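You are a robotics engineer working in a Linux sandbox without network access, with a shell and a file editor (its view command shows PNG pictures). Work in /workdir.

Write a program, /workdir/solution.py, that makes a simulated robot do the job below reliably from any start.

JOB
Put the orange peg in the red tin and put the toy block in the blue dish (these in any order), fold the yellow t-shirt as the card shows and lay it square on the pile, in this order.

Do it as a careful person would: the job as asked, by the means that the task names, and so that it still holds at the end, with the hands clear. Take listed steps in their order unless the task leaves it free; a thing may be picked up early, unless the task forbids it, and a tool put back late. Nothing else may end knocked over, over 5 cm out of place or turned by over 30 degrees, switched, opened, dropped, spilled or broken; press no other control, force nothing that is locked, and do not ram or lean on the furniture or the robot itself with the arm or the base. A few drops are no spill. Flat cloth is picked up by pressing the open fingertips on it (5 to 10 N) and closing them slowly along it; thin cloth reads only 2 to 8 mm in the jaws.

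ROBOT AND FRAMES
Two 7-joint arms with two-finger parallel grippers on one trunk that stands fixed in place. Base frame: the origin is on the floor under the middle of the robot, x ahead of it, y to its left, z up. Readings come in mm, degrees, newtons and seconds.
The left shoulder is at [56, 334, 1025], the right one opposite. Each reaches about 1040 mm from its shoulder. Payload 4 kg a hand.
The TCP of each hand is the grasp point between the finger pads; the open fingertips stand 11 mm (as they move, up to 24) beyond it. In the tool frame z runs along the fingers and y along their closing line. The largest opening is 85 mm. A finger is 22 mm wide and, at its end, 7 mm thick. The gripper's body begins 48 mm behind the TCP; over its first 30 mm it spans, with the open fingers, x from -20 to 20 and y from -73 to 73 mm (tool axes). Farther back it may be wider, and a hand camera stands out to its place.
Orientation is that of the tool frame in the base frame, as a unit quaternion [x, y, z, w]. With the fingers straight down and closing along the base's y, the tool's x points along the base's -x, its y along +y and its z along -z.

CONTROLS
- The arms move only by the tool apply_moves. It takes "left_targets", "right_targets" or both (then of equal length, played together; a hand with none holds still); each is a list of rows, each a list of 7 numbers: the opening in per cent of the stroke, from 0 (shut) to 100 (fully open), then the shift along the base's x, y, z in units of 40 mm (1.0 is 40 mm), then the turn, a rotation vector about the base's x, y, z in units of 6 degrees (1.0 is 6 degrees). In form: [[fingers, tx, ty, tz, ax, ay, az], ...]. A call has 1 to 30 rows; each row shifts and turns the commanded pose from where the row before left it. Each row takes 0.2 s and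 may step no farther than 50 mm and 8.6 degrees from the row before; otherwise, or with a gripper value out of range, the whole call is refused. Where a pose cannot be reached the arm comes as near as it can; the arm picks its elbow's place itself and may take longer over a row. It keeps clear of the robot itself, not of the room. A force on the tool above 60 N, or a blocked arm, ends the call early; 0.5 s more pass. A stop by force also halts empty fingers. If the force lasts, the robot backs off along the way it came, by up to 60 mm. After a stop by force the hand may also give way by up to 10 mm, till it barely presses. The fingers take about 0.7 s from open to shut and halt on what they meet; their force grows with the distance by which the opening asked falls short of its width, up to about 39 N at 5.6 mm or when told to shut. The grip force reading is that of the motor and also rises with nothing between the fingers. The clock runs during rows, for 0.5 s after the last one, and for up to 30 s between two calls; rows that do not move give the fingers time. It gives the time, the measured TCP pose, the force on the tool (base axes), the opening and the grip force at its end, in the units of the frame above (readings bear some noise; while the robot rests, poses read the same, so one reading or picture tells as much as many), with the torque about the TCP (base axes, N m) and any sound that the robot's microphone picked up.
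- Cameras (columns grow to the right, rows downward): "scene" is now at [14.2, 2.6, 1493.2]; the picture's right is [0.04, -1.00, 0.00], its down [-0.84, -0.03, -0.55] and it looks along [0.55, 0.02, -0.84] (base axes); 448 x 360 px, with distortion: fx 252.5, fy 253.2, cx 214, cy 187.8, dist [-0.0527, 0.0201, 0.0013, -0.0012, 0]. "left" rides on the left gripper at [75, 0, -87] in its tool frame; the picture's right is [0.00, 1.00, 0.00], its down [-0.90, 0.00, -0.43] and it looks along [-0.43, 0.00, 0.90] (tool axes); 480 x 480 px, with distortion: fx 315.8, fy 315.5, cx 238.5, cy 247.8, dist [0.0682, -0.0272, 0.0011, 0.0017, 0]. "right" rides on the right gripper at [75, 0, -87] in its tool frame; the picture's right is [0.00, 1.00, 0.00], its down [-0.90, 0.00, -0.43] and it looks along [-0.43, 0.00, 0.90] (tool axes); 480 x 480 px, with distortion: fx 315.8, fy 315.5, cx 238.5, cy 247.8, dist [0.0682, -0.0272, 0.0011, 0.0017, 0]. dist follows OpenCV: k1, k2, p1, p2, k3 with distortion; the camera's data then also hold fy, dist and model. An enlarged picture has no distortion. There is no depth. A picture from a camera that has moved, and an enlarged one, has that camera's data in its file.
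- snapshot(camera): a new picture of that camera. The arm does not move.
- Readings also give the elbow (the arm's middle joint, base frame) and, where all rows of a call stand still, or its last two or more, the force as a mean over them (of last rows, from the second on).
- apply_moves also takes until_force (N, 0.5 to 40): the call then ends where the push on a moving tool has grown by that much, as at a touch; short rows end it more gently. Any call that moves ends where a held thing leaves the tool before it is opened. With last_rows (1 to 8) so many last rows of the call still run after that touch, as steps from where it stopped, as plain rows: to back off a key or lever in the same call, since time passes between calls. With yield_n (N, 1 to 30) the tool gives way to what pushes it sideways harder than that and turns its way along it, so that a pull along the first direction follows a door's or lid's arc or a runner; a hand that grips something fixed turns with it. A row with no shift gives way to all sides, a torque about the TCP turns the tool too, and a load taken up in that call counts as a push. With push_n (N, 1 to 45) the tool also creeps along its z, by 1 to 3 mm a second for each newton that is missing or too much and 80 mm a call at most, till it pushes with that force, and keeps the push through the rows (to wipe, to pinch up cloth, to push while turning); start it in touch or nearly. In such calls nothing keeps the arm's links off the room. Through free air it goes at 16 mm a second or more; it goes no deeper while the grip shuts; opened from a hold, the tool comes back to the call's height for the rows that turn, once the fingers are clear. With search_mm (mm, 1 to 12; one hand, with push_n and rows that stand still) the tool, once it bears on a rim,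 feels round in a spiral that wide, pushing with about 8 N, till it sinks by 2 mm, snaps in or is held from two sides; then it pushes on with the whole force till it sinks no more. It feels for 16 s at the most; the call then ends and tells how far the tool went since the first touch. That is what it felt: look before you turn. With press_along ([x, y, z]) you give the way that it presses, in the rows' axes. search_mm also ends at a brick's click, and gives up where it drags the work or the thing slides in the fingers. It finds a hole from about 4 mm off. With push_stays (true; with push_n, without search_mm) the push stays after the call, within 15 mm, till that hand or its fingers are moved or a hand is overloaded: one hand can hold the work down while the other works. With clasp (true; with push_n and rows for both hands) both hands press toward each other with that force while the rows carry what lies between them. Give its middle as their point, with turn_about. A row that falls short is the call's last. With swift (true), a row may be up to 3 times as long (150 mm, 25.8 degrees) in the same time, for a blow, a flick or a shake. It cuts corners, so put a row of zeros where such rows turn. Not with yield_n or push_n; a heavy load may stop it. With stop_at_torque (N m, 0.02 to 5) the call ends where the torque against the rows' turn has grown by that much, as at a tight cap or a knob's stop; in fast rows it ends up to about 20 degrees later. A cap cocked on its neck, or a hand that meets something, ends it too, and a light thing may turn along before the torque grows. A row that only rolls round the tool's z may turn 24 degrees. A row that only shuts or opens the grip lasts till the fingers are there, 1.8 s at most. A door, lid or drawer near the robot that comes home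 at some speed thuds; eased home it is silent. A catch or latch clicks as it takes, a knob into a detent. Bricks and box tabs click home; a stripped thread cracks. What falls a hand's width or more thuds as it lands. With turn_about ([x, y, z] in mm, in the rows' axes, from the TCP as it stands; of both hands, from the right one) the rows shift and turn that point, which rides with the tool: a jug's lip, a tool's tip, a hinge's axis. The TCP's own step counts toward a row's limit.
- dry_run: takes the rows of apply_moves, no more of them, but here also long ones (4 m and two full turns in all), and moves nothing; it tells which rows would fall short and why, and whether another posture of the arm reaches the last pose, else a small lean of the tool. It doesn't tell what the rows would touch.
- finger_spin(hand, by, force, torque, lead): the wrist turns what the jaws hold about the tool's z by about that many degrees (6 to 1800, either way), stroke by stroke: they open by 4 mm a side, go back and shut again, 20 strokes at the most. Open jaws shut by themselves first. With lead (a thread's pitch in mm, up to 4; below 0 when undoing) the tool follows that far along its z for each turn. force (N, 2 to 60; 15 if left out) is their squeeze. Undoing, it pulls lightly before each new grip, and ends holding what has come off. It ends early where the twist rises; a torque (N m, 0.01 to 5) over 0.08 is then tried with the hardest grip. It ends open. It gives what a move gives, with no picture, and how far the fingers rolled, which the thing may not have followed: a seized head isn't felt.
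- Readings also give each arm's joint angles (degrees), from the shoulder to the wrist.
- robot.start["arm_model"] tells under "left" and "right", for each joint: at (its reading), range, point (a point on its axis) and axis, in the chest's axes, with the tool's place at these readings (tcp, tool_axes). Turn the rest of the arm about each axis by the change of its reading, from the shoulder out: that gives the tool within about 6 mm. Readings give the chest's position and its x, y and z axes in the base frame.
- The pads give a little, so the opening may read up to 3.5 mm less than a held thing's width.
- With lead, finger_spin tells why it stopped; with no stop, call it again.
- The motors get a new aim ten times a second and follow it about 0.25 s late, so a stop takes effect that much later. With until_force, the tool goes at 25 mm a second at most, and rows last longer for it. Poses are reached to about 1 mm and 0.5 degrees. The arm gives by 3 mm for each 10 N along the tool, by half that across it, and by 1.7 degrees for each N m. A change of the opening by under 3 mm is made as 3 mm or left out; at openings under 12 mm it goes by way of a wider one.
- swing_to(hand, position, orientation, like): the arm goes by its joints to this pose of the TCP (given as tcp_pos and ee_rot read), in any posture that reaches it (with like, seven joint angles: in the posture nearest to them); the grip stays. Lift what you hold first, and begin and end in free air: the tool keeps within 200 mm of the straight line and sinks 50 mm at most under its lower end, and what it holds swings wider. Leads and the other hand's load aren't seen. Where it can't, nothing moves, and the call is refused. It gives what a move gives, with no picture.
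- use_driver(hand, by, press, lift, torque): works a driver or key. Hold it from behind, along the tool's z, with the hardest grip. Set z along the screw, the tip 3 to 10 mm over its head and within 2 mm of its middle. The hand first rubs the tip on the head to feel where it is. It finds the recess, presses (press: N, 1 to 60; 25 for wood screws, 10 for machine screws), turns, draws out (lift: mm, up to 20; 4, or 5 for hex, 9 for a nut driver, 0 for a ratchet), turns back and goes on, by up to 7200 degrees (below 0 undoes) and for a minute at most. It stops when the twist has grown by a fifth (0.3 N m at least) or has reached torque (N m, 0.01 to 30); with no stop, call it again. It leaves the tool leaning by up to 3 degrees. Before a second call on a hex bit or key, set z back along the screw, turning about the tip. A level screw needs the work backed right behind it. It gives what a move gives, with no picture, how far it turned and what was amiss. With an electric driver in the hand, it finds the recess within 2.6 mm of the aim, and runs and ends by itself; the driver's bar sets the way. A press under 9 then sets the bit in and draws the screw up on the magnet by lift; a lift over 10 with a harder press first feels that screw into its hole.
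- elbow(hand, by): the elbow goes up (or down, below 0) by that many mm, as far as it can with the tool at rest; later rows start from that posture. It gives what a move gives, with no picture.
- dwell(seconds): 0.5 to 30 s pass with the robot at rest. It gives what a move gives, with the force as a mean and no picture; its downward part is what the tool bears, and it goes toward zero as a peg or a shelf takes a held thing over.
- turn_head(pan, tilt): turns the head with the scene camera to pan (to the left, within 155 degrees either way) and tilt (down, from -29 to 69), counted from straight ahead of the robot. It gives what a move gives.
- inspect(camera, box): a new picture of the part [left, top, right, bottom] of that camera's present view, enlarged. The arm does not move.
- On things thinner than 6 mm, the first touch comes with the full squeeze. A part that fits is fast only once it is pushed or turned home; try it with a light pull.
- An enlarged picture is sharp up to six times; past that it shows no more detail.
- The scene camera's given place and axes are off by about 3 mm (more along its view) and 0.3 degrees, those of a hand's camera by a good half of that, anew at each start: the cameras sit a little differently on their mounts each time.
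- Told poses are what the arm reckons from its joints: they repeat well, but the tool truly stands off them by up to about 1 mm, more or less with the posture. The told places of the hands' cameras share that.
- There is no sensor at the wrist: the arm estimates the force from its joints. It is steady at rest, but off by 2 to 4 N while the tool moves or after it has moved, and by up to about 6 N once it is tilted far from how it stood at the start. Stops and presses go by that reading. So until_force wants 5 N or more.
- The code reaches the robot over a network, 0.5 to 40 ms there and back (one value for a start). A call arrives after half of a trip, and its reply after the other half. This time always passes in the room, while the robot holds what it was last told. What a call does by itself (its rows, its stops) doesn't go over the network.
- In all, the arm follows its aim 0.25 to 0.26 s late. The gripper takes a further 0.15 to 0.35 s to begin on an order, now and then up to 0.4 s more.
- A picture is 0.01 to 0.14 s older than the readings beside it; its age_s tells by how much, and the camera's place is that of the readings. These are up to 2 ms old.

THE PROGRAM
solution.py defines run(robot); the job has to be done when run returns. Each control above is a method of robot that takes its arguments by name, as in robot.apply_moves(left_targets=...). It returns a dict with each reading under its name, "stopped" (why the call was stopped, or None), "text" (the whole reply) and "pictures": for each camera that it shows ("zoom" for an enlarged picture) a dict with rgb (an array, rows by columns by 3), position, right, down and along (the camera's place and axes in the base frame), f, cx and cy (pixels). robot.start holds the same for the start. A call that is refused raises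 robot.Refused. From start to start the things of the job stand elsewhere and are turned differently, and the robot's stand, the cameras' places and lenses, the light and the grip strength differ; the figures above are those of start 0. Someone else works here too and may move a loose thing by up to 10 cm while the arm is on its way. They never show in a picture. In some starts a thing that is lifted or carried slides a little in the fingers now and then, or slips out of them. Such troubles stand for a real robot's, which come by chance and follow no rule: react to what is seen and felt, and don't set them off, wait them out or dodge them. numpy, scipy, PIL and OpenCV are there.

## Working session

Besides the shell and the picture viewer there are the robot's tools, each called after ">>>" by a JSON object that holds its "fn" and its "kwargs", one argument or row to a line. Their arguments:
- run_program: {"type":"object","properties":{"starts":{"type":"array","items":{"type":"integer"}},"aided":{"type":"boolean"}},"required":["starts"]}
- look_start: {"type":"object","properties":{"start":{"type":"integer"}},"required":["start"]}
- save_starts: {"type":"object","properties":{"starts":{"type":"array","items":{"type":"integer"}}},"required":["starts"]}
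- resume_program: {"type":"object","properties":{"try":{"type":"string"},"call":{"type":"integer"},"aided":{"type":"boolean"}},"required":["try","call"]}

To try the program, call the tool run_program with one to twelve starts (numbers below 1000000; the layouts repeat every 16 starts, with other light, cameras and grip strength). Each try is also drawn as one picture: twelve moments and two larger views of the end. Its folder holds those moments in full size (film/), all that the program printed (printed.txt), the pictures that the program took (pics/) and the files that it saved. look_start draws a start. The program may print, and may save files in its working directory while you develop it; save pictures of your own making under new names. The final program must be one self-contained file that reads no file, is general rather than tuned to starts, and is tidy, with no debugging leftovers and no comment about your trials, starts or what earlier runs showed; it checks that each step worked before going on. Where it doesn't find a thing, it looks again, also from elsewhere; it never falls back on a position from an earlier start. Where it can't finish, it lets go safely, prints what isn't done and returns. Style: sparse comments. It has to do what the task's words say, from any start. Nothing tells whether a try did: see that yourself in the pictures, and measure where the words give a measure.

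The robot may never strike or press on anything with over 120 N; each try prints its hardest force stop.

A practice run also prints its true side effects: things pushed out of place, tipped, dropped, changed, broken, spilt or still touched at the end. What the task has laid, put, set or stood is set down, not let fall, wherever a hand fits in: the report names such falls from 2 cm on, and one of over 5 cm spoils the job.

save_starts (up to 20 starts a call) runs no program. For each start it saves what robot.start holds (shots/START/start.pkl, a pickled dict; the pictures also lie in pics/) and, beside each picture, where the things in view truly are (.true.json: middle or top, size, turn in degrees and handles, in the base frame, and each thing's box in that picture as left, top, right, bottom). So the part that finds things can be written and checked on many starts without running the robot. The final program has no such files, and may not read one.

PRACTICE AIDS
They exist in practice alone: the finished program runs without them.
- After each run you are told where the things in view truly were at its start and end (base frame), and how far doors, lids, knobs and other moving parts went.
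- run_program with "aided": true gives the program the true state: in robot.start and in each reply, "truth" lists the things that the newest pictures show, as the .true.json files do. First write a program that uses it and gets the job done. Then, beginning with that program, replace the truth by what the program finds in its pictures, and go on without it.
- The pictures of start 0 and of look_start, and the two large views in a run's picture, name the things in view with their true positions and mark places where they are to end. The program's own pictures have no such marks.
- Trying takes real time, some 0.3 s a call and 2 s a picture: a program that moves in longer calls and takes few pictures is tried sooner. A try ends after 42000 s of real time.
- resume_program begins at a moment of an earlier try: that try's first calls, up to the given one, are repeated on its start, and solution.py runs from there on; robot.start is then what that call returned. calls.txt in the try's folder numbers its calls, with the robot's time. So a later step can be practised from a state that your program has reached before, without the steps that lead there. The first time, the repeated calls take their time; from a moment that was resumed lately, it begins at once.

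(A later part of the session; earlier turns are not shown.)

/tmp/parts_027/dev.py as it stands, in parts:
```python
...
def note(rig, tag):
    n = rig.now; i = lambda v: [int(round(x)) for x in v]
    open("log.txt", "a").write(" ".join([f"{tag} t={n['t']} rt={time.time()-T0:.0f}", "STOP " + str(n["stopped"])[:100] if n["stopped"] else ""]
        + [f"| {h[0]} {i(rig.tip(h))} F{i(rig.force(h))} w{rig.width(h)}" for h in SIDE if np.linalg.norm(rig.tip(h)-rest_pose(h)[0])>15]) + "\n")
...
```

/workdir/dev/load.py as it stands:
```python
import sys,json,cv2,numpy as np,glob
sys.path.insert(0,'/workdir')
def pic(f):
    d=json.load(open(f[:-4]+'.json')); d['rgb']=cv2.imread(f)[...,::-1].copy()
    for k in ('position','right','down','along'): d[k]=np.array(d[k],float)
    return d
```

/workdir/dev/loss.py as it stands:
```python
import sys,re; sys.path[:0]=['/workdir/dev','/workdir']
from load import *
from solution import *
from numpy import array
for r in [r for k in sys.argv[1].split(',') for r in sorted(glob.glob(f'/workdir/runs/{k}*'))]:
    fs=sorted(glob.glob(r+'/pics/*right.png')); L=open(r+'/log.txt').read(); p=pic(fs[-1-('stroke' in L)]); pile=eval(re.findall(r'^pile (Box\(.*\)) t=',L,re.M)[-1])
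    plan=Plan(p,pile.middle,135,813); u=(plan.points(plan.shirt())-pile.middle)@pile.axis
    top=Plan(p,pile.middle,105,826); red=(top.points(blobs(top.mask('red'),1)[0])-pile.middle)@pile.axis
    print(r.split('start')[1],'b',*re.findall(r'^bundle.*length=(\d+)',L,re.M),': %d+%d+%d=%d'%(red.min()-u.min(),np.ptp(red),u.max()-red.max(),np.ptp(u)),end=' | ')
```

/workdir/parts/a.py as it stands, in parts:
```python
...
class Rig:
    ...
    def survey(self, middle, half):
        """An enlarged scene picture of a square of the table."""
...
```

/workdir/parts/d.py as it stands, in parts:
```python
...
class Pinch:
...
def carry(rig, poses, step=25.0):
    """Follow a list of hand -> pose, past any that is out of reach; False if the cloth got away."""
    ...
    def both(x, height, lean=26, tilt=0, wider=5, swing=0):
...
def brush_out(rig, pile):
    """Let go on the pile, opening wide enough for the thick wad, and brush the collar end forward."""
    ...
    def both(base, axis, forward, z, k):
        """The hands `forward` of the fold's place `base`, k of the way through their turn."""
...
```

>>> {"fn": "resume_program", "kwargs": {
  "try": "044_start45",
  "call": 177
}}

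```text
start 45: the program ran to its end; ended at 300 s after 12 calls; force stops 0; side effects: none; picture: runs/052_start45/film.png
truly, at the start (base frame, mm): orange peg middle [599.0, 328.0, 748.0], turned 24.0 degrees; red tin top [568.0, 482.0, 744.0], turned -106.0 degrees; toy block middle [725.0, -205.0, 756.0], turned 108.0 degrees; blue dish top [695.0, -320.0, 744.0], turned -90.0 degrees; yellow t-shirt middle [625.0, 90.0, 742.0], its own corners (two of the hem, then the upper outer ends) [[420.0, 241.0, 742.0], [420.0, -61.0, 743.0], [726.0, -140.0, 743.0], [726.0, 320.0, 743.0]], the middle of its top edge [805.0, 90.0, 742.0], 100% lying open; red tin middle [568.0, 482.0, 760.0], turned -106.0 degrees; folded green t-shirt middle [531.0, -280.0, 791.0], turned -90.0 degrees; folded cream t-shirt middle [532.0, -275.0, 770.0], turned -89.0 degrees
truly, at the end (base frame, mm): orange peg middle [569.0, 481.0, 752.0], turned 15.0 degrees; red tin top [568.0, 482.0, 744.0], turned -106.0 degrees; toy block middle [696.0, -321.0, 760.0], turned -179.0 degrees; blue dish top [695.0, -320.0, 744.0], turned -90.0 degrees; yellow t-shirt middle [517.0, -289.0, 816.0], its own corners (two of the hem, then the upper outer ends) [[601.0, -243.0, 809.0], [607.0, -317.0, 811.0], [533.0, -240.0, 813.0], [505.0, -334.0, 820.0]], the middle of its top edge [600.0, -289.0, 808.0], 26% lying open; folded green t-shirt middle [531.0, -280.0, 791.0], turned -90.0 degrees; folded cream t-shirt middle [532.0, -275.0, 770.0], turned -89.0 degrees; folded blue t-shirt middle [527.0, -281.0, 750.0], turned -91.0 degrees; blue dish middle [695.0, -320.0, 750.0], turned -90.0 degrees; red tin middle [568.0, 482.0, 760.0], turned -106.0 degrees
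```

>>> {"fn": "resume_program", "kwargs": {
  "try": "044_start48",
  "call": 177
}}

```text
start 48: the program ran to its end; ended at 296 s after 12 calls; force stops 0; side effects: none; picture: runs/053_start48/film.png
truly, at the start (base frame, mm): orange peg middle [529.0, 347.0, 748.0], turned -12.0 degrees; red tin top [655.0, 435.0, 744.0], turned -90.0 degrees; toy block middle [752.0, -198.0, 756.0], turned -147.0 degrees; blue dish top [695.0, -320.0, 744.0], turned -90.0 degrees; yellow t-shirt middle [640.0, 113.0, 742.0], its own corners (two of the hem, then the upper outer ends) [[443.0, 274.0, 742.0], [427.0, -27.0, 742.0], [729.0, -123.0, 743.0], [753.0, 337.0, 743.0]], the middle of its top edge [820.0, 103.0, 742.0], 100% lying open; folded green t-shirt middle [530.0, -280.0, 791.0], turned -90.0 degrees; folded cream t-shirt middle [532.0, -275.0, 770.0], turned -89.0 degrees; folded blue t-shirt middle [527.0, -281.0, 750.0], turned -91.0 degrees; red tin middle [655.0, 435.0, 760.0], turned -90.0 degrees; blue dish middle [695.0, -320.0, 750.0], turned -90.0 degrees
truly, at the end (base frame, mm): orange peg middle [657.0, 432.0, 752.0], turned 7.0 degrees; red tin top [655.0, 435.0, 744.0], turned -90.0 degrees; toy block middle [697.0, -321.0, 760.0], turned -179.0 degrees; blue dish top [695.0, -320.0, 744.0], turned -90.0 degrees; yellow t-shirt middle [522.0, -284.0, 815.0], its own corners (two of the hem, then the upper outer ends) [[609.0, -248.0, 811.0], [599.0, -318.0, 809.0], [534.0, -248.0, 817.0], [524.0, -331.0, 820.0]], the middle of its top edge [607.0, -271.0, 815.0], 27% lying open; folded green t-shirt middle [530.0, -280.0, 791.0], turned -90.0 degrees; folded cream t-shirt middle [532.0, -275.0, 770.0],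 turned -89.0 degrees; folded blue t-shirt middle [527.0, -281.0, 750.0], turned -91.0 degrees; blue dish middle [695.0, -320.0, 750.0], turned -90.0 degrees; red tin middle [655.0, 435.0, 760.0], turned -90.0 degrees
```

```bash
cd /workdir && python3 dev/loss.py 050,051,052,053; echo; grep -h '!!' runs/05[0-3]*/log.txt | cut -c1-200; python3 dev/fin.py 050,051,052,053 4 260 | cut -c1-90; cp /tmp/a.png /tmp/b.png; python3 dev/grid.py 050,051,052,053 zoom 1 4 260; python3 -c "
import cv2,numpy as np
cv2.imwrite('/tmp/a.png',np.vstack([cv2.imread('/tmp/b.png'),cv2.imread('/tmp/a.png')]))"
```

```text
45 b : 20+90+66=176 | 48 b : 18+92+72=182 | 45 b : 21+90+69=182 | 48 b : 25+90+74=189 | 
050_start45 out near/far/right/left [ -1 -20   3   7] size 171 x 193 turn -8 fill 0.86 pil
051_start48 out near/far/right/left [ -2 -12   1   9] size 179 x 192 turn -7 fill 0.74 pil
052_start45 out near/far/right/left [-7 -9  1  0] size 184 x 182 turn -1 fill 0.93 pile 20
053_start48 out near/far/right/left [-8  0  3  1] size 191 x 185 turn -2 fill 0.91 pile 20
```

View /tmp/a.png

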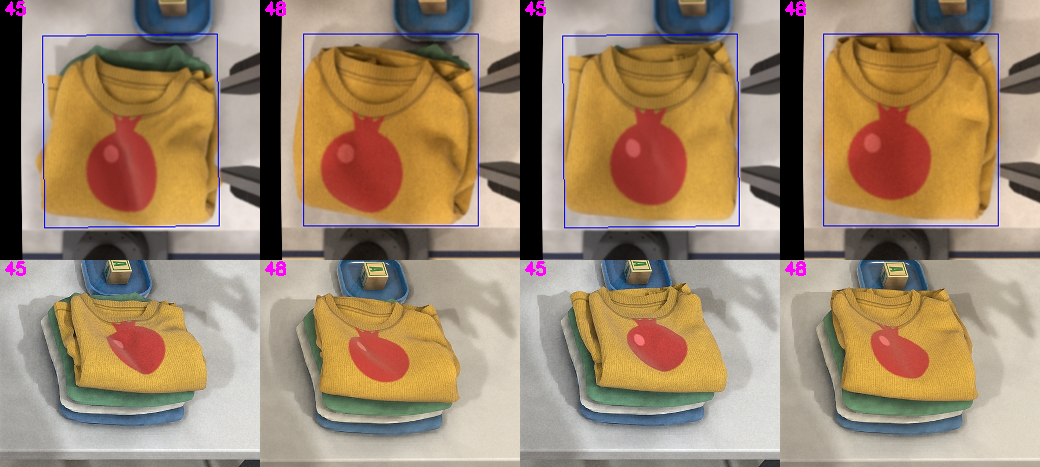

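```bash
cd /workdir/dev && ./top.sh <<'E'
def lay(rig, both, drop, pile):
    ps = [both(-8 + (drop + 8) * np.sin(a), 12 * np.sin(a) + (drop - 5) * np.cos(a), 1, -30 * np.sin(a)) for a in np.linspace(0, np.pi / 2, 10)]
    carry(rig, [both(-8, drop + 25)] + ps + [both(drop, 12, 1, -10)]); note(rig, "laid"); rig.survey(pile.middle, 140)
    brush_out(rig, pile)
E
```

```text
(no output)
```

>>> {"fn": "resume_program", "kwargs": {
  "try": "044_start45",
  "call": 177
}}

```text
start 45: the program ran to its end; ended at 302 s after 12 calls; force stops 0; side effects: none; picture: runs/054_start45/film.png
truly, at the start (base frame, mm): orange peg middle [599.0, 328.0, 748.0], turned 24.0 degrees; red tin top [568.0, 482.0, 744.0], turned -106.0 degrees; toy block middle [725.0, -205.0, 756.0], turned 108.0 degrees; blue dish top [695.0, -320.0, 744.0], turned -90.0 degrees; yellow t-shirt middle [625.0, 90.0, 742.0], its own corners (two of the hem, then the upper outer ends) [[420.0, 241.0, 742.0], [420.0, -61.0, 743.0], [726.0, -140.0, 743.0], [726.0, 320.0, 743.0]], the middle of its top edge [805.0, 90.0, 742.0], 100% lying open; red tin middle [568.0, 482.0, 760.0], turned -106.0 degrees; folded green t-shirt middle [531.0, -280.0, 791.0], turned -90.0 degrees; folded cream t-shirt middle [532.0, -275.0, 770.0], turned -89.0 degrees
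truly, at the end (base frame, mm): orange peg middle [569.0, 481.0, 752.0], turned 15.0 degrees; red tin top [568.0, 482.0, 744.0], turned -106.0 degrees; toy block middle [696.0, -321.0, 760.0], turned -179.0 degrees; blue dish top [695.0, -320.0, 744.0], turned -90.0 degrees; yellow t-shirt middle [516.0, -289.0, 815.0], its own corners (two of the hem, then the upper outer ends) [[607.0, -245.0, 812.0], [606.0, -314.0, 811.0], [534.0, -239.0, 811.0], [506.0, -334.0, 815.0]], the middle of its top edge [606.0, -291.0, 809.0], 26% lying open; folded green t-shirt middle [531.0, -280.0, 791.0], turned -90.0 degrees; folded cream t-shirt middle [532.0, -275.0, 770.0], turned -89.0 degrees; folded blue t-shirt middle [527.0, -281.0, 750.0], turned -91.0 degrees; blue dish middle [695.0, -320.0, 750.0], turned -90.0 degrees; red tin middle [568.0, 482.0, 760.0], turned -106.0 degrees
```

>>> {"fn": "resume_program", "kwargs": {
  "try": "044_start48",
  "call": 177
}}

```text
start 48: the program ran to its end; ended at 299 s after 12 calls; force stops 0; side effects: none; picture: runs/055_start48/film.png
truly, at the start (base frame, mm): orange peg middle [529.0, 347.0, 748.0], turned -12.0 degrees; red tin top [655.0, 435.0, 744.0], turned -90.0 degrees; toy block middle [752.0, -198.0, 756.0], turned -147.0 degrees; blue dish top [695.0, -320.0, 744.0], turned -90.0 degrees; yellow t-shirt middle [640.0, 113.0, 742.0], its own corners (two of the hem, then the upper outer ends) [[443.0, 274.0, 742.0], [427.0, -27.0, 742.0], [729.0, -123.0, 743.0], [753.0, 337.0, 743.0]], the middle of its top edge [820.0, 103.0, 742.0], 100% lying open; folded green t-shirt middle [530.0, -280.0, 791.0], turned -90.0 degrees; folded cream t-shirt middle [532.0, -275.0, 770.0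], turned -89.0 degrees; folded blue t-shirt middle [527.0, -281.0, 750.0], turned -91.0 degrees; red tin middle [655.0, 435.0, 760.0], turned -90.0 degrees; blue dish middle [695.0, -320.0, 750.0], turned -90.0 degrees
truly, at the end (base frame, mm): orange peg middle [657.0, 432.0, 752.0], turned 7.0 degrees; red tin top [655.0, 435.0, 744.0], turned -90.0 degrees; toy block middle [697.0, -321.0, 760.0], turned -179.0 degrees; blue dish top [695.0, -320.0, 744.0], turned -90.0 degrees; yellow t-shirt middle [523.0, -283.0, 814.0], its own corners (two of the hem, then the upper outer ends) [[619.0, -251.0, 812.0], [601.0, -315.0, 810.0], [533.0, -245.0, 817.0], [529.0, -329.0, 822.0]], the middle of its top edge [615.0, -271.0, 817.0], 26% lying open; folded green t-shirt middle [531.0, -280.0, 791.0], turned -90.0 degrees; folded cream t-shirt middle [532.0, -275.0, 770.0], turned -89.0 degrees; folded blue t-shirt middle [527.0, -281.0, 750.0], turned -91.0 degrees; blue dish middle [695.0, -320.0, 750.0], turned -90.0 degrees; red tin middle [655.0, 435.0, 760.0], turned -90.0 degrees
```

```bash
cd /workdir && python3 dev/loss.py 054,055; echo; grep -hE '!!|^laid' runs/05[2-5]*/log.txt | cut -c1-200; python3 dev/fin.py 054,055 2 260 | cut -c1-90; cp /tmp/a.png /tmp/b.png; python3 dev/grid.py 054,055 zoom 0,1 4 260; python3 -c "
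import cv2,numpy as np
a=cv2.imread('/tmp/a.png'); cv2.imwrite('/tmp/a.png',np.hstack([cv2.imread('/tmp/b.png'),cv2.copyMakeBorder(a,0,260-a.shape[0],0,0,0)]))"
```

```text
45 b : 36+90+67=194 | 48 b : 35+90+71=196 | 
laid t=278.8 rt=226  | l [563, -247, 820] F[2, 0, 2] w6.4 | r [563, -324, 821] F[0, 0, 3] w5.8
laid t=277.1 rt=254  | l [564, -230, 819] F[1, -1, 3] w7.3 | r [564, -308, 819] F[-3, -1, 3] w4.8
laid t=280.2 rt=992  | l [566, -247, 819] F[2, -1, 0] w6.4 | r [567, -323, 819] F[1, 0, 2] w5.8
laid t=278.3 rt=1000  | l [568, -230, 818] F[1, 0, 2] w7.6 | r [568, -308, 817] F[-4, -1, 6] w4.8
054_start45 out near/far/right/left [ 1 -5  3 -4] size 192 x 183 turn -5 fill 0.91 pile 20
055_start48 out near/far/right/left [-3  3  1  1] size 194 x 185 turn -3 fill 0.90 pile 20
```

View /tmp/a.png

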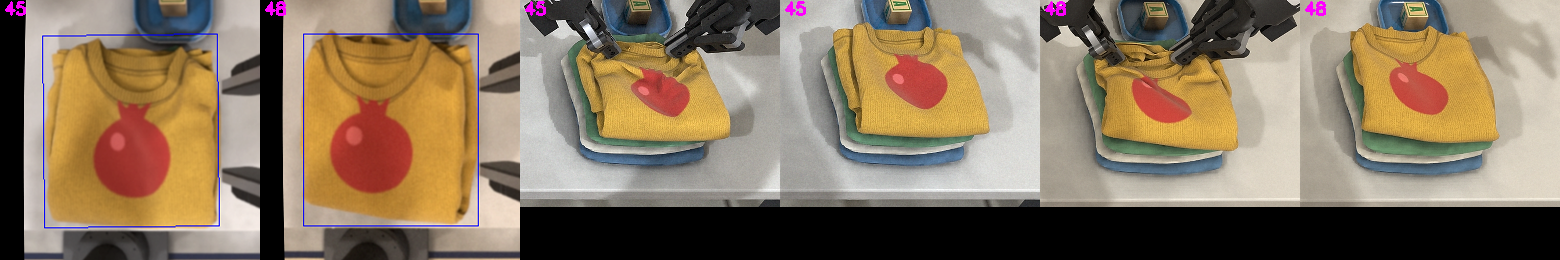

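```bash
cd /workdir && wc -l parts/*.py && cat parts/a.py && cat dev/mk.sh
```

```text
  224 parts/a.py
  238 parts/b.py
  171 parts/c.py
  447 parts/d.py
   22 parts/dev.py
   85 parts/e.py
 1187 total
"""Put the peg in the tin and the block in the dish, then fold the t-shirt on to the pile."""
from contextlib import suppress
from dataclasses import dataclass, replace

import cv2
import numpy as np
from scipy import ndimage, optimize
from scipy.spatial.transform import Rotation

SIDE = {"left": 1, "right": -1}
X, Y, Z = np.eye(3)
STILL = np.zeros(3)
TABLE = 740.0
CLOTH = TABLE + 3
VESSEL_FLOOR = 4.0
NEAREST = 380.0
FINGERTIP = np.array([0, 0, 24.0])
MM_PER_PERCENT = 0.85
REACH = 708
POSTURE = [-35, 20, -5, 92, 2, 68, 30]

FOLD_SPREAD = 5
HEM_SHORT = 36
TOP_DEPTH = 70
TOP_APART = 92
TOP_SLANT = 3
TOP_WIDER = 3
LAY_SLANT = 8
LAY_END = -7
LAY_TOUCH = 5
LAY_SWEEP = 55
SIDE_SWEEP = 10
SIDE_SLACK = 22


class Trouble(Exception):
    """A step that could not be done."""


# Geometry

def unit(v):
    return np.asarray(v, float) / np.linalg.norm(v)


def level(p, z=0.0):
    return np.array([p[0], p[1], z], float)


def across(v):
    return np.cross(Z, v)


def heading(degrees):
    return np.array([np.cos(np.radians(degrees)), np.sin(np.radians(degrees)), 0])


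def bearing(v):
    return np.degrees(np.arctan2(v[1], v[0]))


def turn(axis, degrees):
    return Rotation.from_rotvec(unit(axis) * degrees, degrees=True)


def attitude(facing, lean=0.0, tilt=0.0, toward=X):
    """Fingers down with the camera on the `facing` side, swung that way by lean and `toward` by tilt."""
    facing = unit(level(facing))
    down = Rotation.from_matrix(np.stack([facing, np.cross(-Z, facing), -Z], 1))
    return turn(np.cross(-Z, toward), tilt) * turn(np.cross(-Z, facing), lean) * down


def stretch(hand, tip, rot):
    """Distance from the shoulder to the wrist with the fingertips at tip."""
    return np.linalg.norm(tip - rot.apply([0, 0, 334]) - [56, 334 * SIDE[hand], 1025])


def least_lean(hand, tip, facing, least=0, tilt=0.0, toward=X):
    """The smallest lean with which the hand gets to tip."""
    leans = np.arange(least, 66.0)
    spans = np.array([stretch(hand, tip, attitude(facing, a, tilt, toward)) for a in leans])
    return leans[np.argmax(spans < REACH)] if spans.min() < REACH else leans[spans.argmin()]


# Motion

class Rig:
    """The robot, moved by waypoints of its fingertips."""

    def __init__(self, robot):
        self.robot = robot
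        self.now = robot.start
        self.gap = {hand: min(85.0, self.width(hand)) for hand in SIDE}
        self.scene = None

    def rot(self, hand):
        return Rotation.from_quat(self.now[hand + "_ee_rot"])

    def tip(self, hand):
        return self.now[hand + "_tcp_pos"] + self.rot(hand).apply(FINGERTIP)

    def width(self, hand):
        return self.now[hand + "_gripper_width"]

    def force(self, hand):
        return np.array(self.now[hand + "_ft_force"])

    def holds(self, *hands):
        return all(self.gap[hand] == 0 and self.width(hand) > 1.1 for hand in hands)

    def send(self, rows, **options):
        """rows: hand -> [(opening in mm, shift, turn in degrees)]. True if they all ran."""
        targets = {hand + "_targets": [[float(min(100, gap / MM_PER_PERCENT)), *map(float, shift / 40),
                                        *map(float, spin / 6)] for gap, shift, spin in own]
                   for hand, own in rows.items()}
        self.now = self.robot.apply_moves(**targets, **options)
        self.gap.update({hand: own[-1][0] for hand, own in rows.items()})
        return not self.now["stopped"] and "out of reach" not in self.now["text"]

    def move(self, paths, step=45.0, **options):
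        """paths: hand -> equally many (tip, rotation or None). True if the hands got there."""
        rows = {hand: [] for hand in paths}
        at = {hand: (self.tip(hand), self.rot(hand)) for hand in paths}
        for goals in zip(*paths.values()):
            legs = {}
            for hand, (tip, rot) in zip(paths, goals):
                tip0, rot0 = at[hand]
                rot = rot0 if rot is None else rot
                shift = tip - rot.apply(FINGERTIP) - tip0 + rot0.apply(FINGERTIP)
                legs[hand] = shift, (rot * rot0.inv()).as_rotvec(degrees=True)
                at[hand] = tip, rot
            n = max(int(max(np.linalg.norm(shift) / step, np.linalg.norm(spin) / 8)) + 1
                    for shift, spin in legs.values())
            for hand, (shift, spin) in legs.items():
                rows[hand] += [(self.gap[hand], shift / n, spin / n)] * n
        count = len(next(iter(rows.values())))
        return all(self.send({hand: own[i:i + 30] for hand, own in rows.items()}, **options)
                   for i in range(0, count, 30))

    def go(self, paths, step=45.0):
        """Like move, for moves that have to arrive."""
        if not self.move(paths, step):
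            if max(np.linalg.norm(self.tip(hand) - path[-1][0]) for hand, path in paths.items()) > 8:
                raise Trouble("an arm could not make its move")

    def shift(self, shifts, step=45.0, **options):
        return self.move({hand: [(self.tip(hand) + by, None)] for hand, by in shifts.items()}, step, **options)

    def jaws(self, gaps, rows=1, **options):
        return self.send({hand: [(gap, STILL, STILL)] * rows for hand, gap in gaps.items()}, **options)

    def shake(self, *hands):
        """Brisk strokes up and down, which free cloth that clings to a finger."""
        strokes = [(40, Z * rise, STILL) for rise in (-25, 0, 55, 0, -55, 0, 55)]
        self.send({hand: strokes for hand in hands}, swift=True)

    def travel(self, goals, height=TABLE + 140):
        """Through free air to hand -> (tip, rotation), the camera turning by way of the far side."""
        paths = {}
        for hand, (tip, rot) in goals.items():
            here = self.tip(hand)
            start, end = level(here, max(here[2], height)), level(tip, max(tip[2], height))
            first, last = (bearing(r.apply(X)) for r in (self.rot(hand), rot))
            half = (rot * self.rot(hand).inv()).as_rotvec() / 2
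            middle = Rotation.from_rotvec(half) * self.rot(hand)
            if abs(first - last) > 150:
                middle = attitude(heading((first + last) / 2))
            paths[hand] = [(within_reach(hand, start, self.rot(hand)), None),
                           (within_reach(hand, (start + end) / 2, middle), middle),
                           (within_reach(hand, end, rot), rot), (tip, rot)]
        self.go(paths)

    def park(self, *hands):
        goals = {hand: rest_pose(hand) for hand in hands or SIDE}
        goals = {hand: pose for hand, pose in goals.items() if np.linalg.norm(self.tip(hand) - pose[0]) > 15}
        try:
            if goals:
                self.travel(goals)
        except Trouble:
            if self.now["stopped"]:
                raise
        for hand, (tip, _) in goals.items():
            if (np.abs(np.subtract(self.now[hand + "_joint angles"], POSTURE)).max() > 65
                    or np.linalg.norm(self.tip(hand) - tip) > 15):
                note(self, f"q {hand} {np.round(self.now[hand + '_joint angles'])}")
                self.unwind(hand)

    def unwind(self, hand):
        """To the resting place in the usual posture, whatever the wrist's present turn."""
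        tip, rot = rest_pose(hand)
        self.shift({hand: Z * max(0, tip[2] - self.tip(hand)[2])})
        try:
            self.now = self.robot.swing_to(hand=hand, position=(tip - rot.apply(FINGERTIP)).tolist(),
                                           orientation=rot.as_quat().tolist(), like=POSTURE)
        except self.robot.Refused:
            self.travel({hand: (tip, rot)})

    def snapshot(self, camera):
        return self.robot.snapshot(camera=camera)["pictures"][camera]

    def survey(self, middle, half):
        """An enlarged scene picture of a square of the table."""
        corners = [level(middle, z) + [dx, dy, 0] for dx in (-half, half) for dy in (-half, half)
                   for z in (TABLE, TABLE + 60)]
        pixels = project(self.scene, np.array(corners))
        size = self.scene["rgb"].shape[1::-1]
        box = np.r_[np.clip(pixels.min(0), 0, size), np.clip(pixels.max(0) + 1, 0, size)]
        return self.robot.inspect(camera="scene", box=[int(v) for v in box])["pictures"]["zoom"]


def rest_pose(hand):
    return np.array([430, 560 * SIDE[hand], TABLE + 230]), attitude(X)


def within_reach(hand, tip, rot):
    """tip, drawn level toward or away from the shoulder as far as the arm needs."""
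    for _ in range(40):
        span = stretch(hand, tip, rot)
        if 270 < span < 715:
            break
        out = unit(level(tip - rot.apply([0, 0, 334]) - [56, 334 * SIDE[hand], 0]))
        tip = tip + out * (5 if span <= 270 else -5)
    return tip

#!/bin/bash
# usage: mk.sh '[dict(..), dict(..)]' (development build) | mk.sh final
cd /workdir
if [ "$1" = final ]; then cat parts/{a,b,c,d,e}.py | grep -vE '^\s*(note\(|setup\()' > solution.py
else cat parts/{a,b,c,d,e,dev}.py > solution.py; echo "VARIANTS = ${1:-[{\}]}" >> solution.py; fi
python3 -c "import ast;ast.parse(open('solution.py').read())" && python3 -m pyflakes solution.py 2>&1 | head; wc -l solution.py
```

```bash
cd /workdir && cat parts/d.py
```

```text
# Handling cloth

@dataclass
class Pinch:
    """A hold on the cloth's edge: the jaws close along `out`, which points off the cloth."""
    edge: np.ndarray
    out: np.ndarray
    facing: np.ndarray
    lean: float
    depth: float
    tilt: float = 0.0
    thickness: float = 3.0

    def rot(self):
        return attitude(self.facing, self.lean, self.tilt, -self.out)

    def spot(self):
        """The place that the fingers hold."""
        return level(self.edge - self.depth * self.out, TABLE + 1)

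    def nib(self):
        """From the middle of the fingertips to their lowest part."""
        return self.rot().apply([-11 * min(1, self.lean / 20), 0, 0])

    def pose(self, spot):
        return spot - self.nib(), self.rot()

    def reaching(self, hand, *spots):
        """The same hold, leaning as far as the arm needs to get to these spots."""
        return replace(self, lean=max(least_lean(hand, spot + 8 * self.facing, self.facing, self.lean, self.tilt,
                                                 -self.out) for spot in spots))

    def mirrored(self, line, normal, **changes):
        """The same hold once the cloth is folded along a line."""
        def mirror(v):
            return v - 2 * (v @ normal) * normal
        return replace(self, edge=line + mirror(self.edge - line), out=mirror(self.out), facing=mirror(self.facing),
                       **changes)


def sideways(out, toward):
    return across(out) * np.sign(across(out) @ toward)


def press(rig, hands, newtons):
    """The push to ask for, allowing for what the force reads in free air."""
    return {"push_n": newtons + float(np.clip(np.mean([rig.force(hand)[2] for hand in hands]), -1, 3)),
            "press_along": [0, 0, -1]}


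def pinch(rig, pinches, aim, newtons):
    """Press the open fingers on the cloth and shut them; False if its edge is not where it was."""
    gaps = {hand: p.depth + 9 for hand, p in pinches.items()}

    def above(hand, height):
        p = pinches[hand]
        return p.pose(p.spot() + p.out * gaps[hand] / 2 + Z * (p.thickness + height))

    rig.jaws(gaps)
    rig.travel({hand: above(hand, 40) for hand in pinches}, TABLE + 50)
    if aim:
        plans = [(p, Plan(rig.snapshot(hand), p.edge, 90, TABLE + p.thickness)) for hand, p in pinches.items()]
        offsets = [edge_offset(plan, plan.shirt(), p.edge + 8 * p.facing, p.out) for p, plan in plans]
        note(rig, f"offset {offsets}")
        if None in offsets or max(np.abs(offsets)) > 22:
            return False
        error = np.linalg.pinv([p.out for p in pinches.values()]) @ offsets
        for p in pinches.values():
            p.edge = p.edge + error
    rig.go({hand: [above(hand, 18), above(hand, 2)] for hand in pinches}, 16)
    push = press(rig, pinches, newtons)
    rig.jaws(gaps, 4, **push)
    note(rig, "down")
    # The inner finger stays where it is, so that the shirt isn't dragged.
    rig.send({hand: [(gaps[hand] * k / 5, -p.out * gaps[hand] / 10, STILL) for k in range(4, -1, -1)]
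              + [(0, STILL, STILL)] * 2 for hand, p in pinches.items()}, **push)
    note(rig, "shut")
    rig.shift({hand: Z * 10 for hand in pinches})
    return True


def take(rig, pinches, aim=True, newtons=7):
    """Pinch the cloth's edge with each hand, and again with one that comes up empty."""
    rig.travel({hand: p.pose(p.spot() + Z * 90 - 40 * level(p.rot().apply(Z))) for hand, p in pinches.items()},
               TABLE + 100)
    empty = pinches
    for _ in range(4):
        if not pinch(rig, empty, aim, newtons):
            break
        empty = {hand: p for hand, p in pinches.items() if not rig.holds(hand)}
        if not empty:
            return True
        note(rig, "MISS")
        for p in empty.values():
            p.depth += 4
    note(rig, "NOT TAKEN")
    let_go(rig, {hand: p.out for hand, p in pinches.items()}, 20)
    return False


def carry(rig, poses, step=25.0):
    """Follow a list of hand -> pose, past any that is out of reach; False if the cloth got away."""
    hands = list(poses[0])

    def miss(pose):
        return max(np.linalg.norm(rig.tip(hand) - pose[hand][0]) for hand in hands)

    rest = poses
    while rest and not rig.move({hand: [pose[hand] for pose in rest] for hand in hands}, step):
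        if rig.now["stopped"] or not rig.holds(*hands):
            break
        rest = rest[np.argmin([miss(pose) for pose in rest]) + 1:]
    if rig.holds(*hands) and miss(poses[-1]) > 25:
        raise Trouble("an arm could not carry the cloth")
    return rig.holds(*hands)


def let_go(rig, ways, sweep, slack=11):
    """Open a little and brush the cloth's edge flat, each hand along its way."""
    rig.jaws({hand: min(rig.width(hand) + slack, 85) for hand in ways})
    rig.move({hand: [(rig.tip(hand) + way * sweep, None),
                     (within_reach(hand, rig.tip(hand) + way * (sweep + 8) + Z * 50, rig.rot(hand)), None)]
              for hand, way in ways.items()}, 18)
    rig.shake(*ways)


def arch(rig, pinches, ends, height, bow=0.9):
    """Poses that carry the pinched edges over a fold, to where `ends` have them."""
    poses = [{} for _ in range(9)]
    for hand, p in pinches.items():
        q, rot = ends[hand], rig.rot(hand)
        start = level(rig.tip(hand) + p.nib(), TABLE)
        way, spin = q.spot() - start, (q.rot() * rot.inv()).as_rotvec()
        for pose, k in zip(poses, np.linspace(0.2, 1, 9)):
            rise = bow * np.linalg.norm(way) / 2 * np.sin(np.pi * k) + k * height
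            tip = start + way * (1 - np.cos(np.pi * k)) / 2 + Z * rise - p.nib() - k * (q.nib() - p.nib())
            now = Rotation.from_rotvec(spin * k) * rot
            pose[hand] = within_reach(hand, tip, now), now
    return poses


# The t-shirt

def scene_plan(rig, middle):
    rig.park()
    return Plan(rig.survey(middle, 270), middle, 330)


def plan_from_above(rig, middle, z, height=310):
    rig.park("left")
    return Plan(look_down(rig, "right", middle, 100, height, Y), middle, 280, z)


def outline_from_above(rig, middle, z):
    """The box round the shirt, and its points."""
    for height in (310, 400):
        plan = plan_from_above(rig, middle, z, height)
        cloth = plan.points(plan.shirt())
        if len(cloth) > 10000:
            return box_round(cloth).along(X), cloth
    raise Trouble("the t-shirt was lost from sight")


def spread_shirt(rig, middle):
    """The pose of the shirt, which has to lie open."""
    for _ in range(2):
        shirt = fit_shirt(scene_plan(rig, middle))
        note(rig, f"shirt {shirt}")
        if shirt and shirt.match > 0.82:
            return shirt
        middle = outline_from_above(rig, middle, CLOTH)[0].middle
    raise Trouble("the t-shirt does not lie open")


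def turn_face_down(rig, shirt, lane, edge):
    """Hang the shirt by its sleeves and lay it back toward the robot, the collar just over the table's edge."""
    pinches = {}
    for hand, side in SIDE.items():
        inward = unit(shirt.at(SHOULDER, side) - shirt.at(CUFF_TOP, side))
        p = Pinch(shirt.at(SHOULDER, side) - 35 * inward, sideways(inward, shirt.axis), inward, 20, depth=34, tilt=3)
        pinches[hand] = p.reaching(hand, p.spot() + 20 * p.out + Z * 40)
    if not take(rig, pinches):
        return
    spots = [rig.tip(hand) + p.nib() for hand, p in pinches.items()]
    half = np.linalg.norm(spots[0] - spots[1]) / 2
    drop = np.mean([(spot - p.edge) @ shirt.axis for spot, p in zip(spots, pinches.values())]) + SHOULDER[0] - 16
    near = edge - 30 + COLLAR[0] - drop
    far = near + drop + 55

    def both(x, height, lean=26, tilt=0, wider=5, swing=0):
        while True:
            rots = {hand: attitude(heading(-side * (90 + swing)), lean, tilt) for hand, side in SIDE.items()}
            poses = {hand: ([x, lane + SIDE[hand] * (half + wider), TABLE + height] + rot.apply([10, 0, 0]), rot)
                     for hand, rot in rots.items()}
            if tilt > 60 or max(stretch(hand, *poses[hand]) for hand in SIDE) < REACH:
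                return poses
            tilt += 1

    if carry(rig, [{hand: (rig.tip(hand) - 15 * X + 55 * Z, None) for hand in SIDE}, both(min(far - 105, 680), 235),
                   both(far - 40, drop + 30), both(far, drop + 30)], 35):
        rig.now = rig.robot.dwell(seconds=1.5)
        # Dragging the hem spreads its corners; the last swing of the jaws tips the collar toward the robot.
        carry(rig, [both(far - 10, drop), both(far - 70, drop - 25), both(far - 130, drop - 60),
                    both(far - 205, drop - 130, 20), both(near + 65, 66, 14, 0, 9), both(near + 15, 18, 8, 5, 9),
                    both(near + 5, 9, 8, 10, 9, 5), both(near + 2, 8, 8, 18, 9, 24)], 49)
    note(rig, "low")
    if not rig.holds(*SIDE):
        set_everything_down(rig)
        return
    let_go(rig, {hand: heading(180 - side * 45) for hand, side in SIDE.items()}, 40, 14)
    rig.shift({hand: 60 * X + 60 * Z for hand in SIDE})


def brush_collar(rig, shirt):
    """A short sweep just over the shirt's back, to turn out a collar that has fallen on to it."""
    paths = {}
    for hand, side in SIDE.items():
        rot = attitude(-shirt.out(side), 36)
        line = level(shirt.hem, TABLE) + 48 * shirt.out(side) + rot.apply([11, 0, 0])
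        paths[hand] = [(line + along * shirt.axis + height * Z, rot)
                       for along, height in ((215, 30), (220, 7), (272, 7), (295, 25), (330, 45))]
    rig.jaws({hand: 3 for hand in SIDE})
    rig.travel({hand: path[0] for hand, path in paths.items()})
    rig.go(paths, 12)
    rig.shake(*SIDE)


def beside(plan, shirt, side):
    """The cloth's points in the shirt's own measures: from the hem, and out to one side."""
    return (plan.points(plan.shirt()) - shirt.hem) @ np.stack([shirt.axis, shirt.out(side)], 1)


def cuff_pinch(shirt, side, sleeve):
    """A pinch near the tip of a sleeve that lies beside the shirt."""
    tip, low = (sleeve[np.argmax(sleeve @ way)] for way in ((0.28, 0.96), (-0.5, 0.87)))
    way = unit(CUFF_LOW - CUFF_TOP + 2 * (low - tip))
    edge = tip + way * (21 if sleeve[:, 1].max() > CUFF_TOP[1] - 25 else 12)
    axes = np.stack([shirt.axis, shirt.out(side)])
    return Pinch(shirt.hem + edge @ axes, sideways(way @ axes, axes[1]), way @ axes, 0, depth=21)


def fold_side(rig, shirt, side, half):
    """Fold one side in, first near the hem and then by the cuff."""
    hand, out, middle = "left" if side > 0 else "right", shirt.out(side), shirt.at((200, 0))
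    line, error, flat = shirt.hem + half * out, np.zeros(3), None
    for _ in range(6):
        own = beside(scene_plan(rig, middle), shirt, side)
        sleeve, seam = own[own[:, 0] > 170], own[np.abs(own[:, 0] - 45) < 8, 1]
        if not (len(sleeve) and len(seam)):
            raise Trouble("the t-shirt no longer lies open")
        flat = flat or cuff_pinch(shirt, side, sleeve)
        note(rig, f"side {seam.max():.0f} {sleeve[:, 1].max():.0f}")
        if seam.max() > half + 30:
            seen = shirt.hem + 45 * shirt.axis + seam.max() * out
            p = Pinch(seen, out, sideways(out, X), 0, depth=27)
            q = p.mirrored(line, out, tilt=10)
            p.lean = max(p.reaching(hand, p.spot() + Z * 40).lean,
                         q.reaching(hand, q.spot() + 15 * q.out + Z * 20).lean)
            if take(rig, {hand: p}):
                error = p.edge - seen
                q = p.mirrored(line + error - 5 * out, out, tilt=10)
                carry(rig, arch(rig, {hand: p}, {hand: q}, 10))
                let_go(rig, {hand: q.out}, SIDE_SWEEP + 2, SIDE_SLACK)
        elif sleeve[:, 1].max() > half + 40:
            p = cuff_pinch(shirt, side, sleeve)
            p.edge = p.edge + error
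            if take(rig, {hand: p}):
                # Folding the seam in draws the cuff a little way from where it lay flat.
                drawn = flat.edge + error - p.edge
                edge = p.edge + drawn * 22 / max(22, np.linalg.norm(drawn))
                note(rig, f"drawn {drawn.round()}")
                q = replace(flat, edge=edge).mirrored(line + error + 2 * out, out, depth=p.depth)
                carry(rig, arch(rig, {hand: p}, {hand: q}, 10 if side > 0 else 15))
                let_go(rig, {hand: q.out}, SIDE_SWEEP, SIDE_SLACK)
        else:
            return
    raise Trouble("a side of the t-shirt could not be folded in")


def end_pinches(box, cloth, end, band, apart, slant, **style):
    """Two pinches on one end (1 far, -1 near) of the folded shirt."""
    pinches = {}
    for hand, side in SIDE.items():
        way, aside = box.axis * end, across(box.axis) * side
        own = (cloth - box.middle) @ np.stack([way, aside], 1)
        ends = np.concatenate([half[half[:, 0] > half[:, 0].max() - band, 1]
                               for half in (own[own[:, 1] > 0], own[own[:, 1] < 0])])
        v = (ends.min() + ends.max()) / 2 + min(apart, box.width - 45) / 2
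        u = own[np.abs(own[:, 1] - v + 6) < 12, 0].max(initial=0)
        out = way * np.cos(np.radians(slant)) + aside * np.sin(np.radians(slant))
        p = Pinch(box.middle + u * way + v * aside, out, sideways(out, -aside), **style)
        p.edge = p.edge + p.depth * (out @ aside) * aside
        pinches[hand] = p
    return pinches


def collar_end(rig, near, axis):
    """How far along axis the cloth begins, as the hands see it just above the collar."""
    ends = []
    for hand in SIDE:
        plan = Plan(rig.snapshot(hand), near, 90)
        along = plan.points(morph(plan.mask("shirt"), cv2.MORPH_OPEN, 2)) @ axis
        if len(along) > 1000:
            ends.append(np.sort(along)[15])
    return np.mean(ends) if ends else near @ axis


def fold_hem(rig, box, cloth, edge):
    """Draw the collar on to the table and bring the hem up to it."""
    spine = level(np.linalg.eigh(np.cov(cloth[:, :2].T))[1][:, 1])
    box = replace(box, axis=spine * np.sign(spine[0]))
    for slant in range(8, 40, 2):
        pinches = end_pinches(box, cloth, 1, 50, 130, slant, lean=38, depth=26, tilt=3, thickness=6)
        if all(stretch(hand, *p.pose(p.spot() + p.out * 18 + Z * 45)) < REACH for hand, p in pinches.items()):
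            break
    if not take(rig, pinches, aim=False):
        return
    hem = np.mean([p.edge for p in pinches.values()], 0)
    collar = hem - box.axis * (COLLAR[0] - 7)
    draw = box.axis * max(0, edge + 42 - collar[0])
    ends = {}
    for hand, p in pinches.items():
        ends[hand] = q = p.mirrored((hem + collar + HEM_SHORT * box.axis) / 2, box.axis, tilt=10)
        q.edge = q.edge + draw + across(box.axis) * SIDE[hand]
    drawn = {hand: (rig.tip(hand) + draw + Z * 10, turn(-Y, draw[0] / 4) * rig.rot(hand)) for hand in SIDE}
    if carry(rig, [drawn], 15) and carry(rig, arch(rig, pinches, ends, 34, 0.98)):
        rest = np.clip((collar + draw) @ box.axis - collar_end(rig, collar + draw, box.axis), -20, 20)
        rig.shift({hand: -rest * box.axis - Z * 14 for hand in SIDE}, 10)
        note(rig, f"over {rest:.0f}")
    let_go(rig, {hand: q.out for hand, q in ends.items()}, 22)


def layer_dropped(rig, axis):
    """True if cloth droops on the near side of the raised hands."""
    middle = (rig.tip("left") + rig.tip("right")) / 2
    plan = Plan(rig.survey(middle - 50 * axis, 130), middle, 130, middle[2])
    cloth = plan.points(morph(plan.mask("shirt"), cv2.MORPH_OPEN, 2))
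    note(rig, f"behind {np.count_nonzero((middle - cloth) @ axis > 35)}")
    return np.count_nonzero((middle - cloth) @ axis > 35) > 700


def brush_out(rig, pile):
    """Let go on the pile, opening wide enough for the thick wad, and brush the collar end forward."""
    paths = {}
    for hand in SIDE:
        fingers = rig.rot(hand).apply(Z)
        way, lean = unit(sideways(fingers, pile.axis)), np.degrees(np.arccos(-fingers[2]))
        tips = rig.tip(hand) + [LAY_SWEEP * way, (LAY_SWEEP + 8) * way + 50 * Z]
        paths[hand] = [(tip, attitude(fingers, least_lean(hand, tip, fingers, lean))) for tip in tips]
    rig.jaws({hand: 3 * rig.width(hand) + 10 for hand in SIDE})
    rig.move(paths, 18)
    rig.shake(*SIDE)


def turn_on_to_pile(rig, box, cloth, pile, edge, tilt):
    """Hang the folded shirt by its shoulders and lay it on the pile, away from the robot; False if it stayed."""
    # The longer the folded shirt, the farther back its hem lies, and the pinch has to take that too.
    depth = np.clip(box.length - 147, 54, TOP_DEPTH)
    pinches = end_pinches(box, cloth, -1, 5, TOP_APART, TOP_SLANT, lean=36, depth=depth, tilt=tilt, thickness=8)
    for p in pinches.values():
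        overhang = max(0, edge + 18 - p.edge[0])
        p.edge, p.depth = p.edge - overhang * p.out, max(30, p.depth - overhang)
    if not take(rig, pinches, aim=False, newtons=8):
        return False
    grips = {hand: rig.tip(hand) + p.nib() - box.middle for hand, p in pinches.items()}
    drop = box.length / 2 - np.mean([grip @ box.axis for grip in grips.values()])
    fold, top = box.middle + box.axis * box.length / 2, pile.middle[2]
    goal = pile.middle + pile.axis * (LAY_END - box.length / 2)

    def both(base, axis, forward, z, k):
        """The hands `forward` of the fold's place `base`, k of the way through their turn."""
        poses = {}
        for hand, p in pinches.items():
            facing = heading(bearing(axis) - SIDE[hand] * (90 + TOP_SLANT * (1 - k) - LAY_SLANT * k))
            aside = grips[hand] @ across(box.axis) + SIDE[hand] * TOP_WIDER * k
            spot = level(base + forward * axis + aside * across(axis), z)
            q = replace(p, facing=facing, out=sideways(facing, -axis), tilt=p.tilt * max(0, 1 - 1.5 * k))
            poses[hand] = q.reaching(hand, spot + Z * 8).pose(spot)
        return poses

    def raised(degrees):
        a = np.radians(degrees)
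        return both(fold, box.axis, -drop * np.cos(a), TABLE + 5 + 0.95 * drop * np.sin(a), degrees / 180)

    if not carry(rig, [raised(15), raised(30)]) or layer_dropped(rig, box.axis):
        back = [raised(15), both(fold, box.axis, 8 - drop, TABLE + 14, 0)]
        rig.go({hand: [pose[hand] for pose in back] for hand in SIDE}, 20)
        let_go(rig, {hand: p.out for hand, p in pinches.items()}, 30)
        note(rig, "PUT BACK")
        return False
    high = top + drop + 25
    swing = [raised(50), raised(75), both(fold, box.axis, -30, high, 0.7), both(goal, pile.axis, LAY_TOUCH, high, 0.8)]
    lay = [both(goal, pile.axis, LAY_TOUCH + k * (drop - LAY_TOUCH), top + 14 * k + (drop - 3) * (1 - k ** 1.4),
                0.8 + 0.2 * k) for k in np.linspace(0, 1, 9)]
    carry(rig, swing)
    note(rig, "hang"); rig.survey(pile.middle + Z * 100, 200)
    if not rig.holds(*SIDE):
        raise Trouble("the folded t-shirt slipped from the fingers")
    carry(rig, lay)
    note(rig, "laid")
    brush_out(rig, pile)
    return True


def smooth(rig, pile):
    """Stroke the collar end forward with a light touch."""
    paths = {}
    for hand, side in SIDE.items():
        facing = heading(bearing(pile.axis) - side * 75)
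        spot = pile.middle + 45 * pile.axis + side * 55 * across(pile.axis)
        p = Pinch(spot, sideways(facing, pile.axis), facing, 36, 0).reaching(hand, spot + 25 * pile.axis + Z * 50)
        paths[hand] = [p.pose(spot + Z * 50), p.pose(spot + Z * 22)]
    nearly_shut = {hand: 4 for hand in SIDE}
    rig.jaws(nearly_shut)
    rig.travel({hand: path[0] for hand, path in paths.items()})
    rig.go(paths, 20)
    push = press(rig, SIDE, 3)
    rig.jaws(nearly_shut, 6, **push)
    note(rig, "stroke")
    rig.shift({hand: 22 * pile.axis for hand in SIDE}, 5, **push)
    rig.shift({hand: Z * 40 for hand in SIDE})


def overhangs(rig, pile):
    """How far the shirt on the pile stands out over its near and right, and its far and left edges."""
    rig.park()
    note(rig, "look"); rig.survey(pile.middle, 140)
    plan = plan_from_above(rig, pile.middle, pile.middle[2] + 10)
    cloth, red = plan.points(plan.shirt()), plan.points(plan.mask("red"))
    if len(cloth) < 10000 or np.count_nonzero(pile.distance(red) == 0) < 800:
        raise Trouble("the t-shirt does not lie front up on the pile")
    own = (cloth - pile.middle) @ np.stack([pile.axis, across(pile.axis)], 1)
    return np.array([-own.min(0), own.max(0)]) - (pile.length / 2, pile.width / 2)


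def finish_on_pile(rig, pile):
    """Smooth the collar end out if it lies short, and check its size and edges."""
    over = overhangs(rig, pile)
    if over[1, 0] < -10:
        note(rig, f"before {over.round().ravel()}")
        smooth(rig, pile)
        over = overhangs(rig, pile)
    off = np.abs([*over, over.sum(0)]).max()
    note(rig, f"end {off:.0f}")
    if off > 25:
        raise Trouble(f"the t-shirt lies on the pile, but its size or an edge is {off:.0f} mm off")
```

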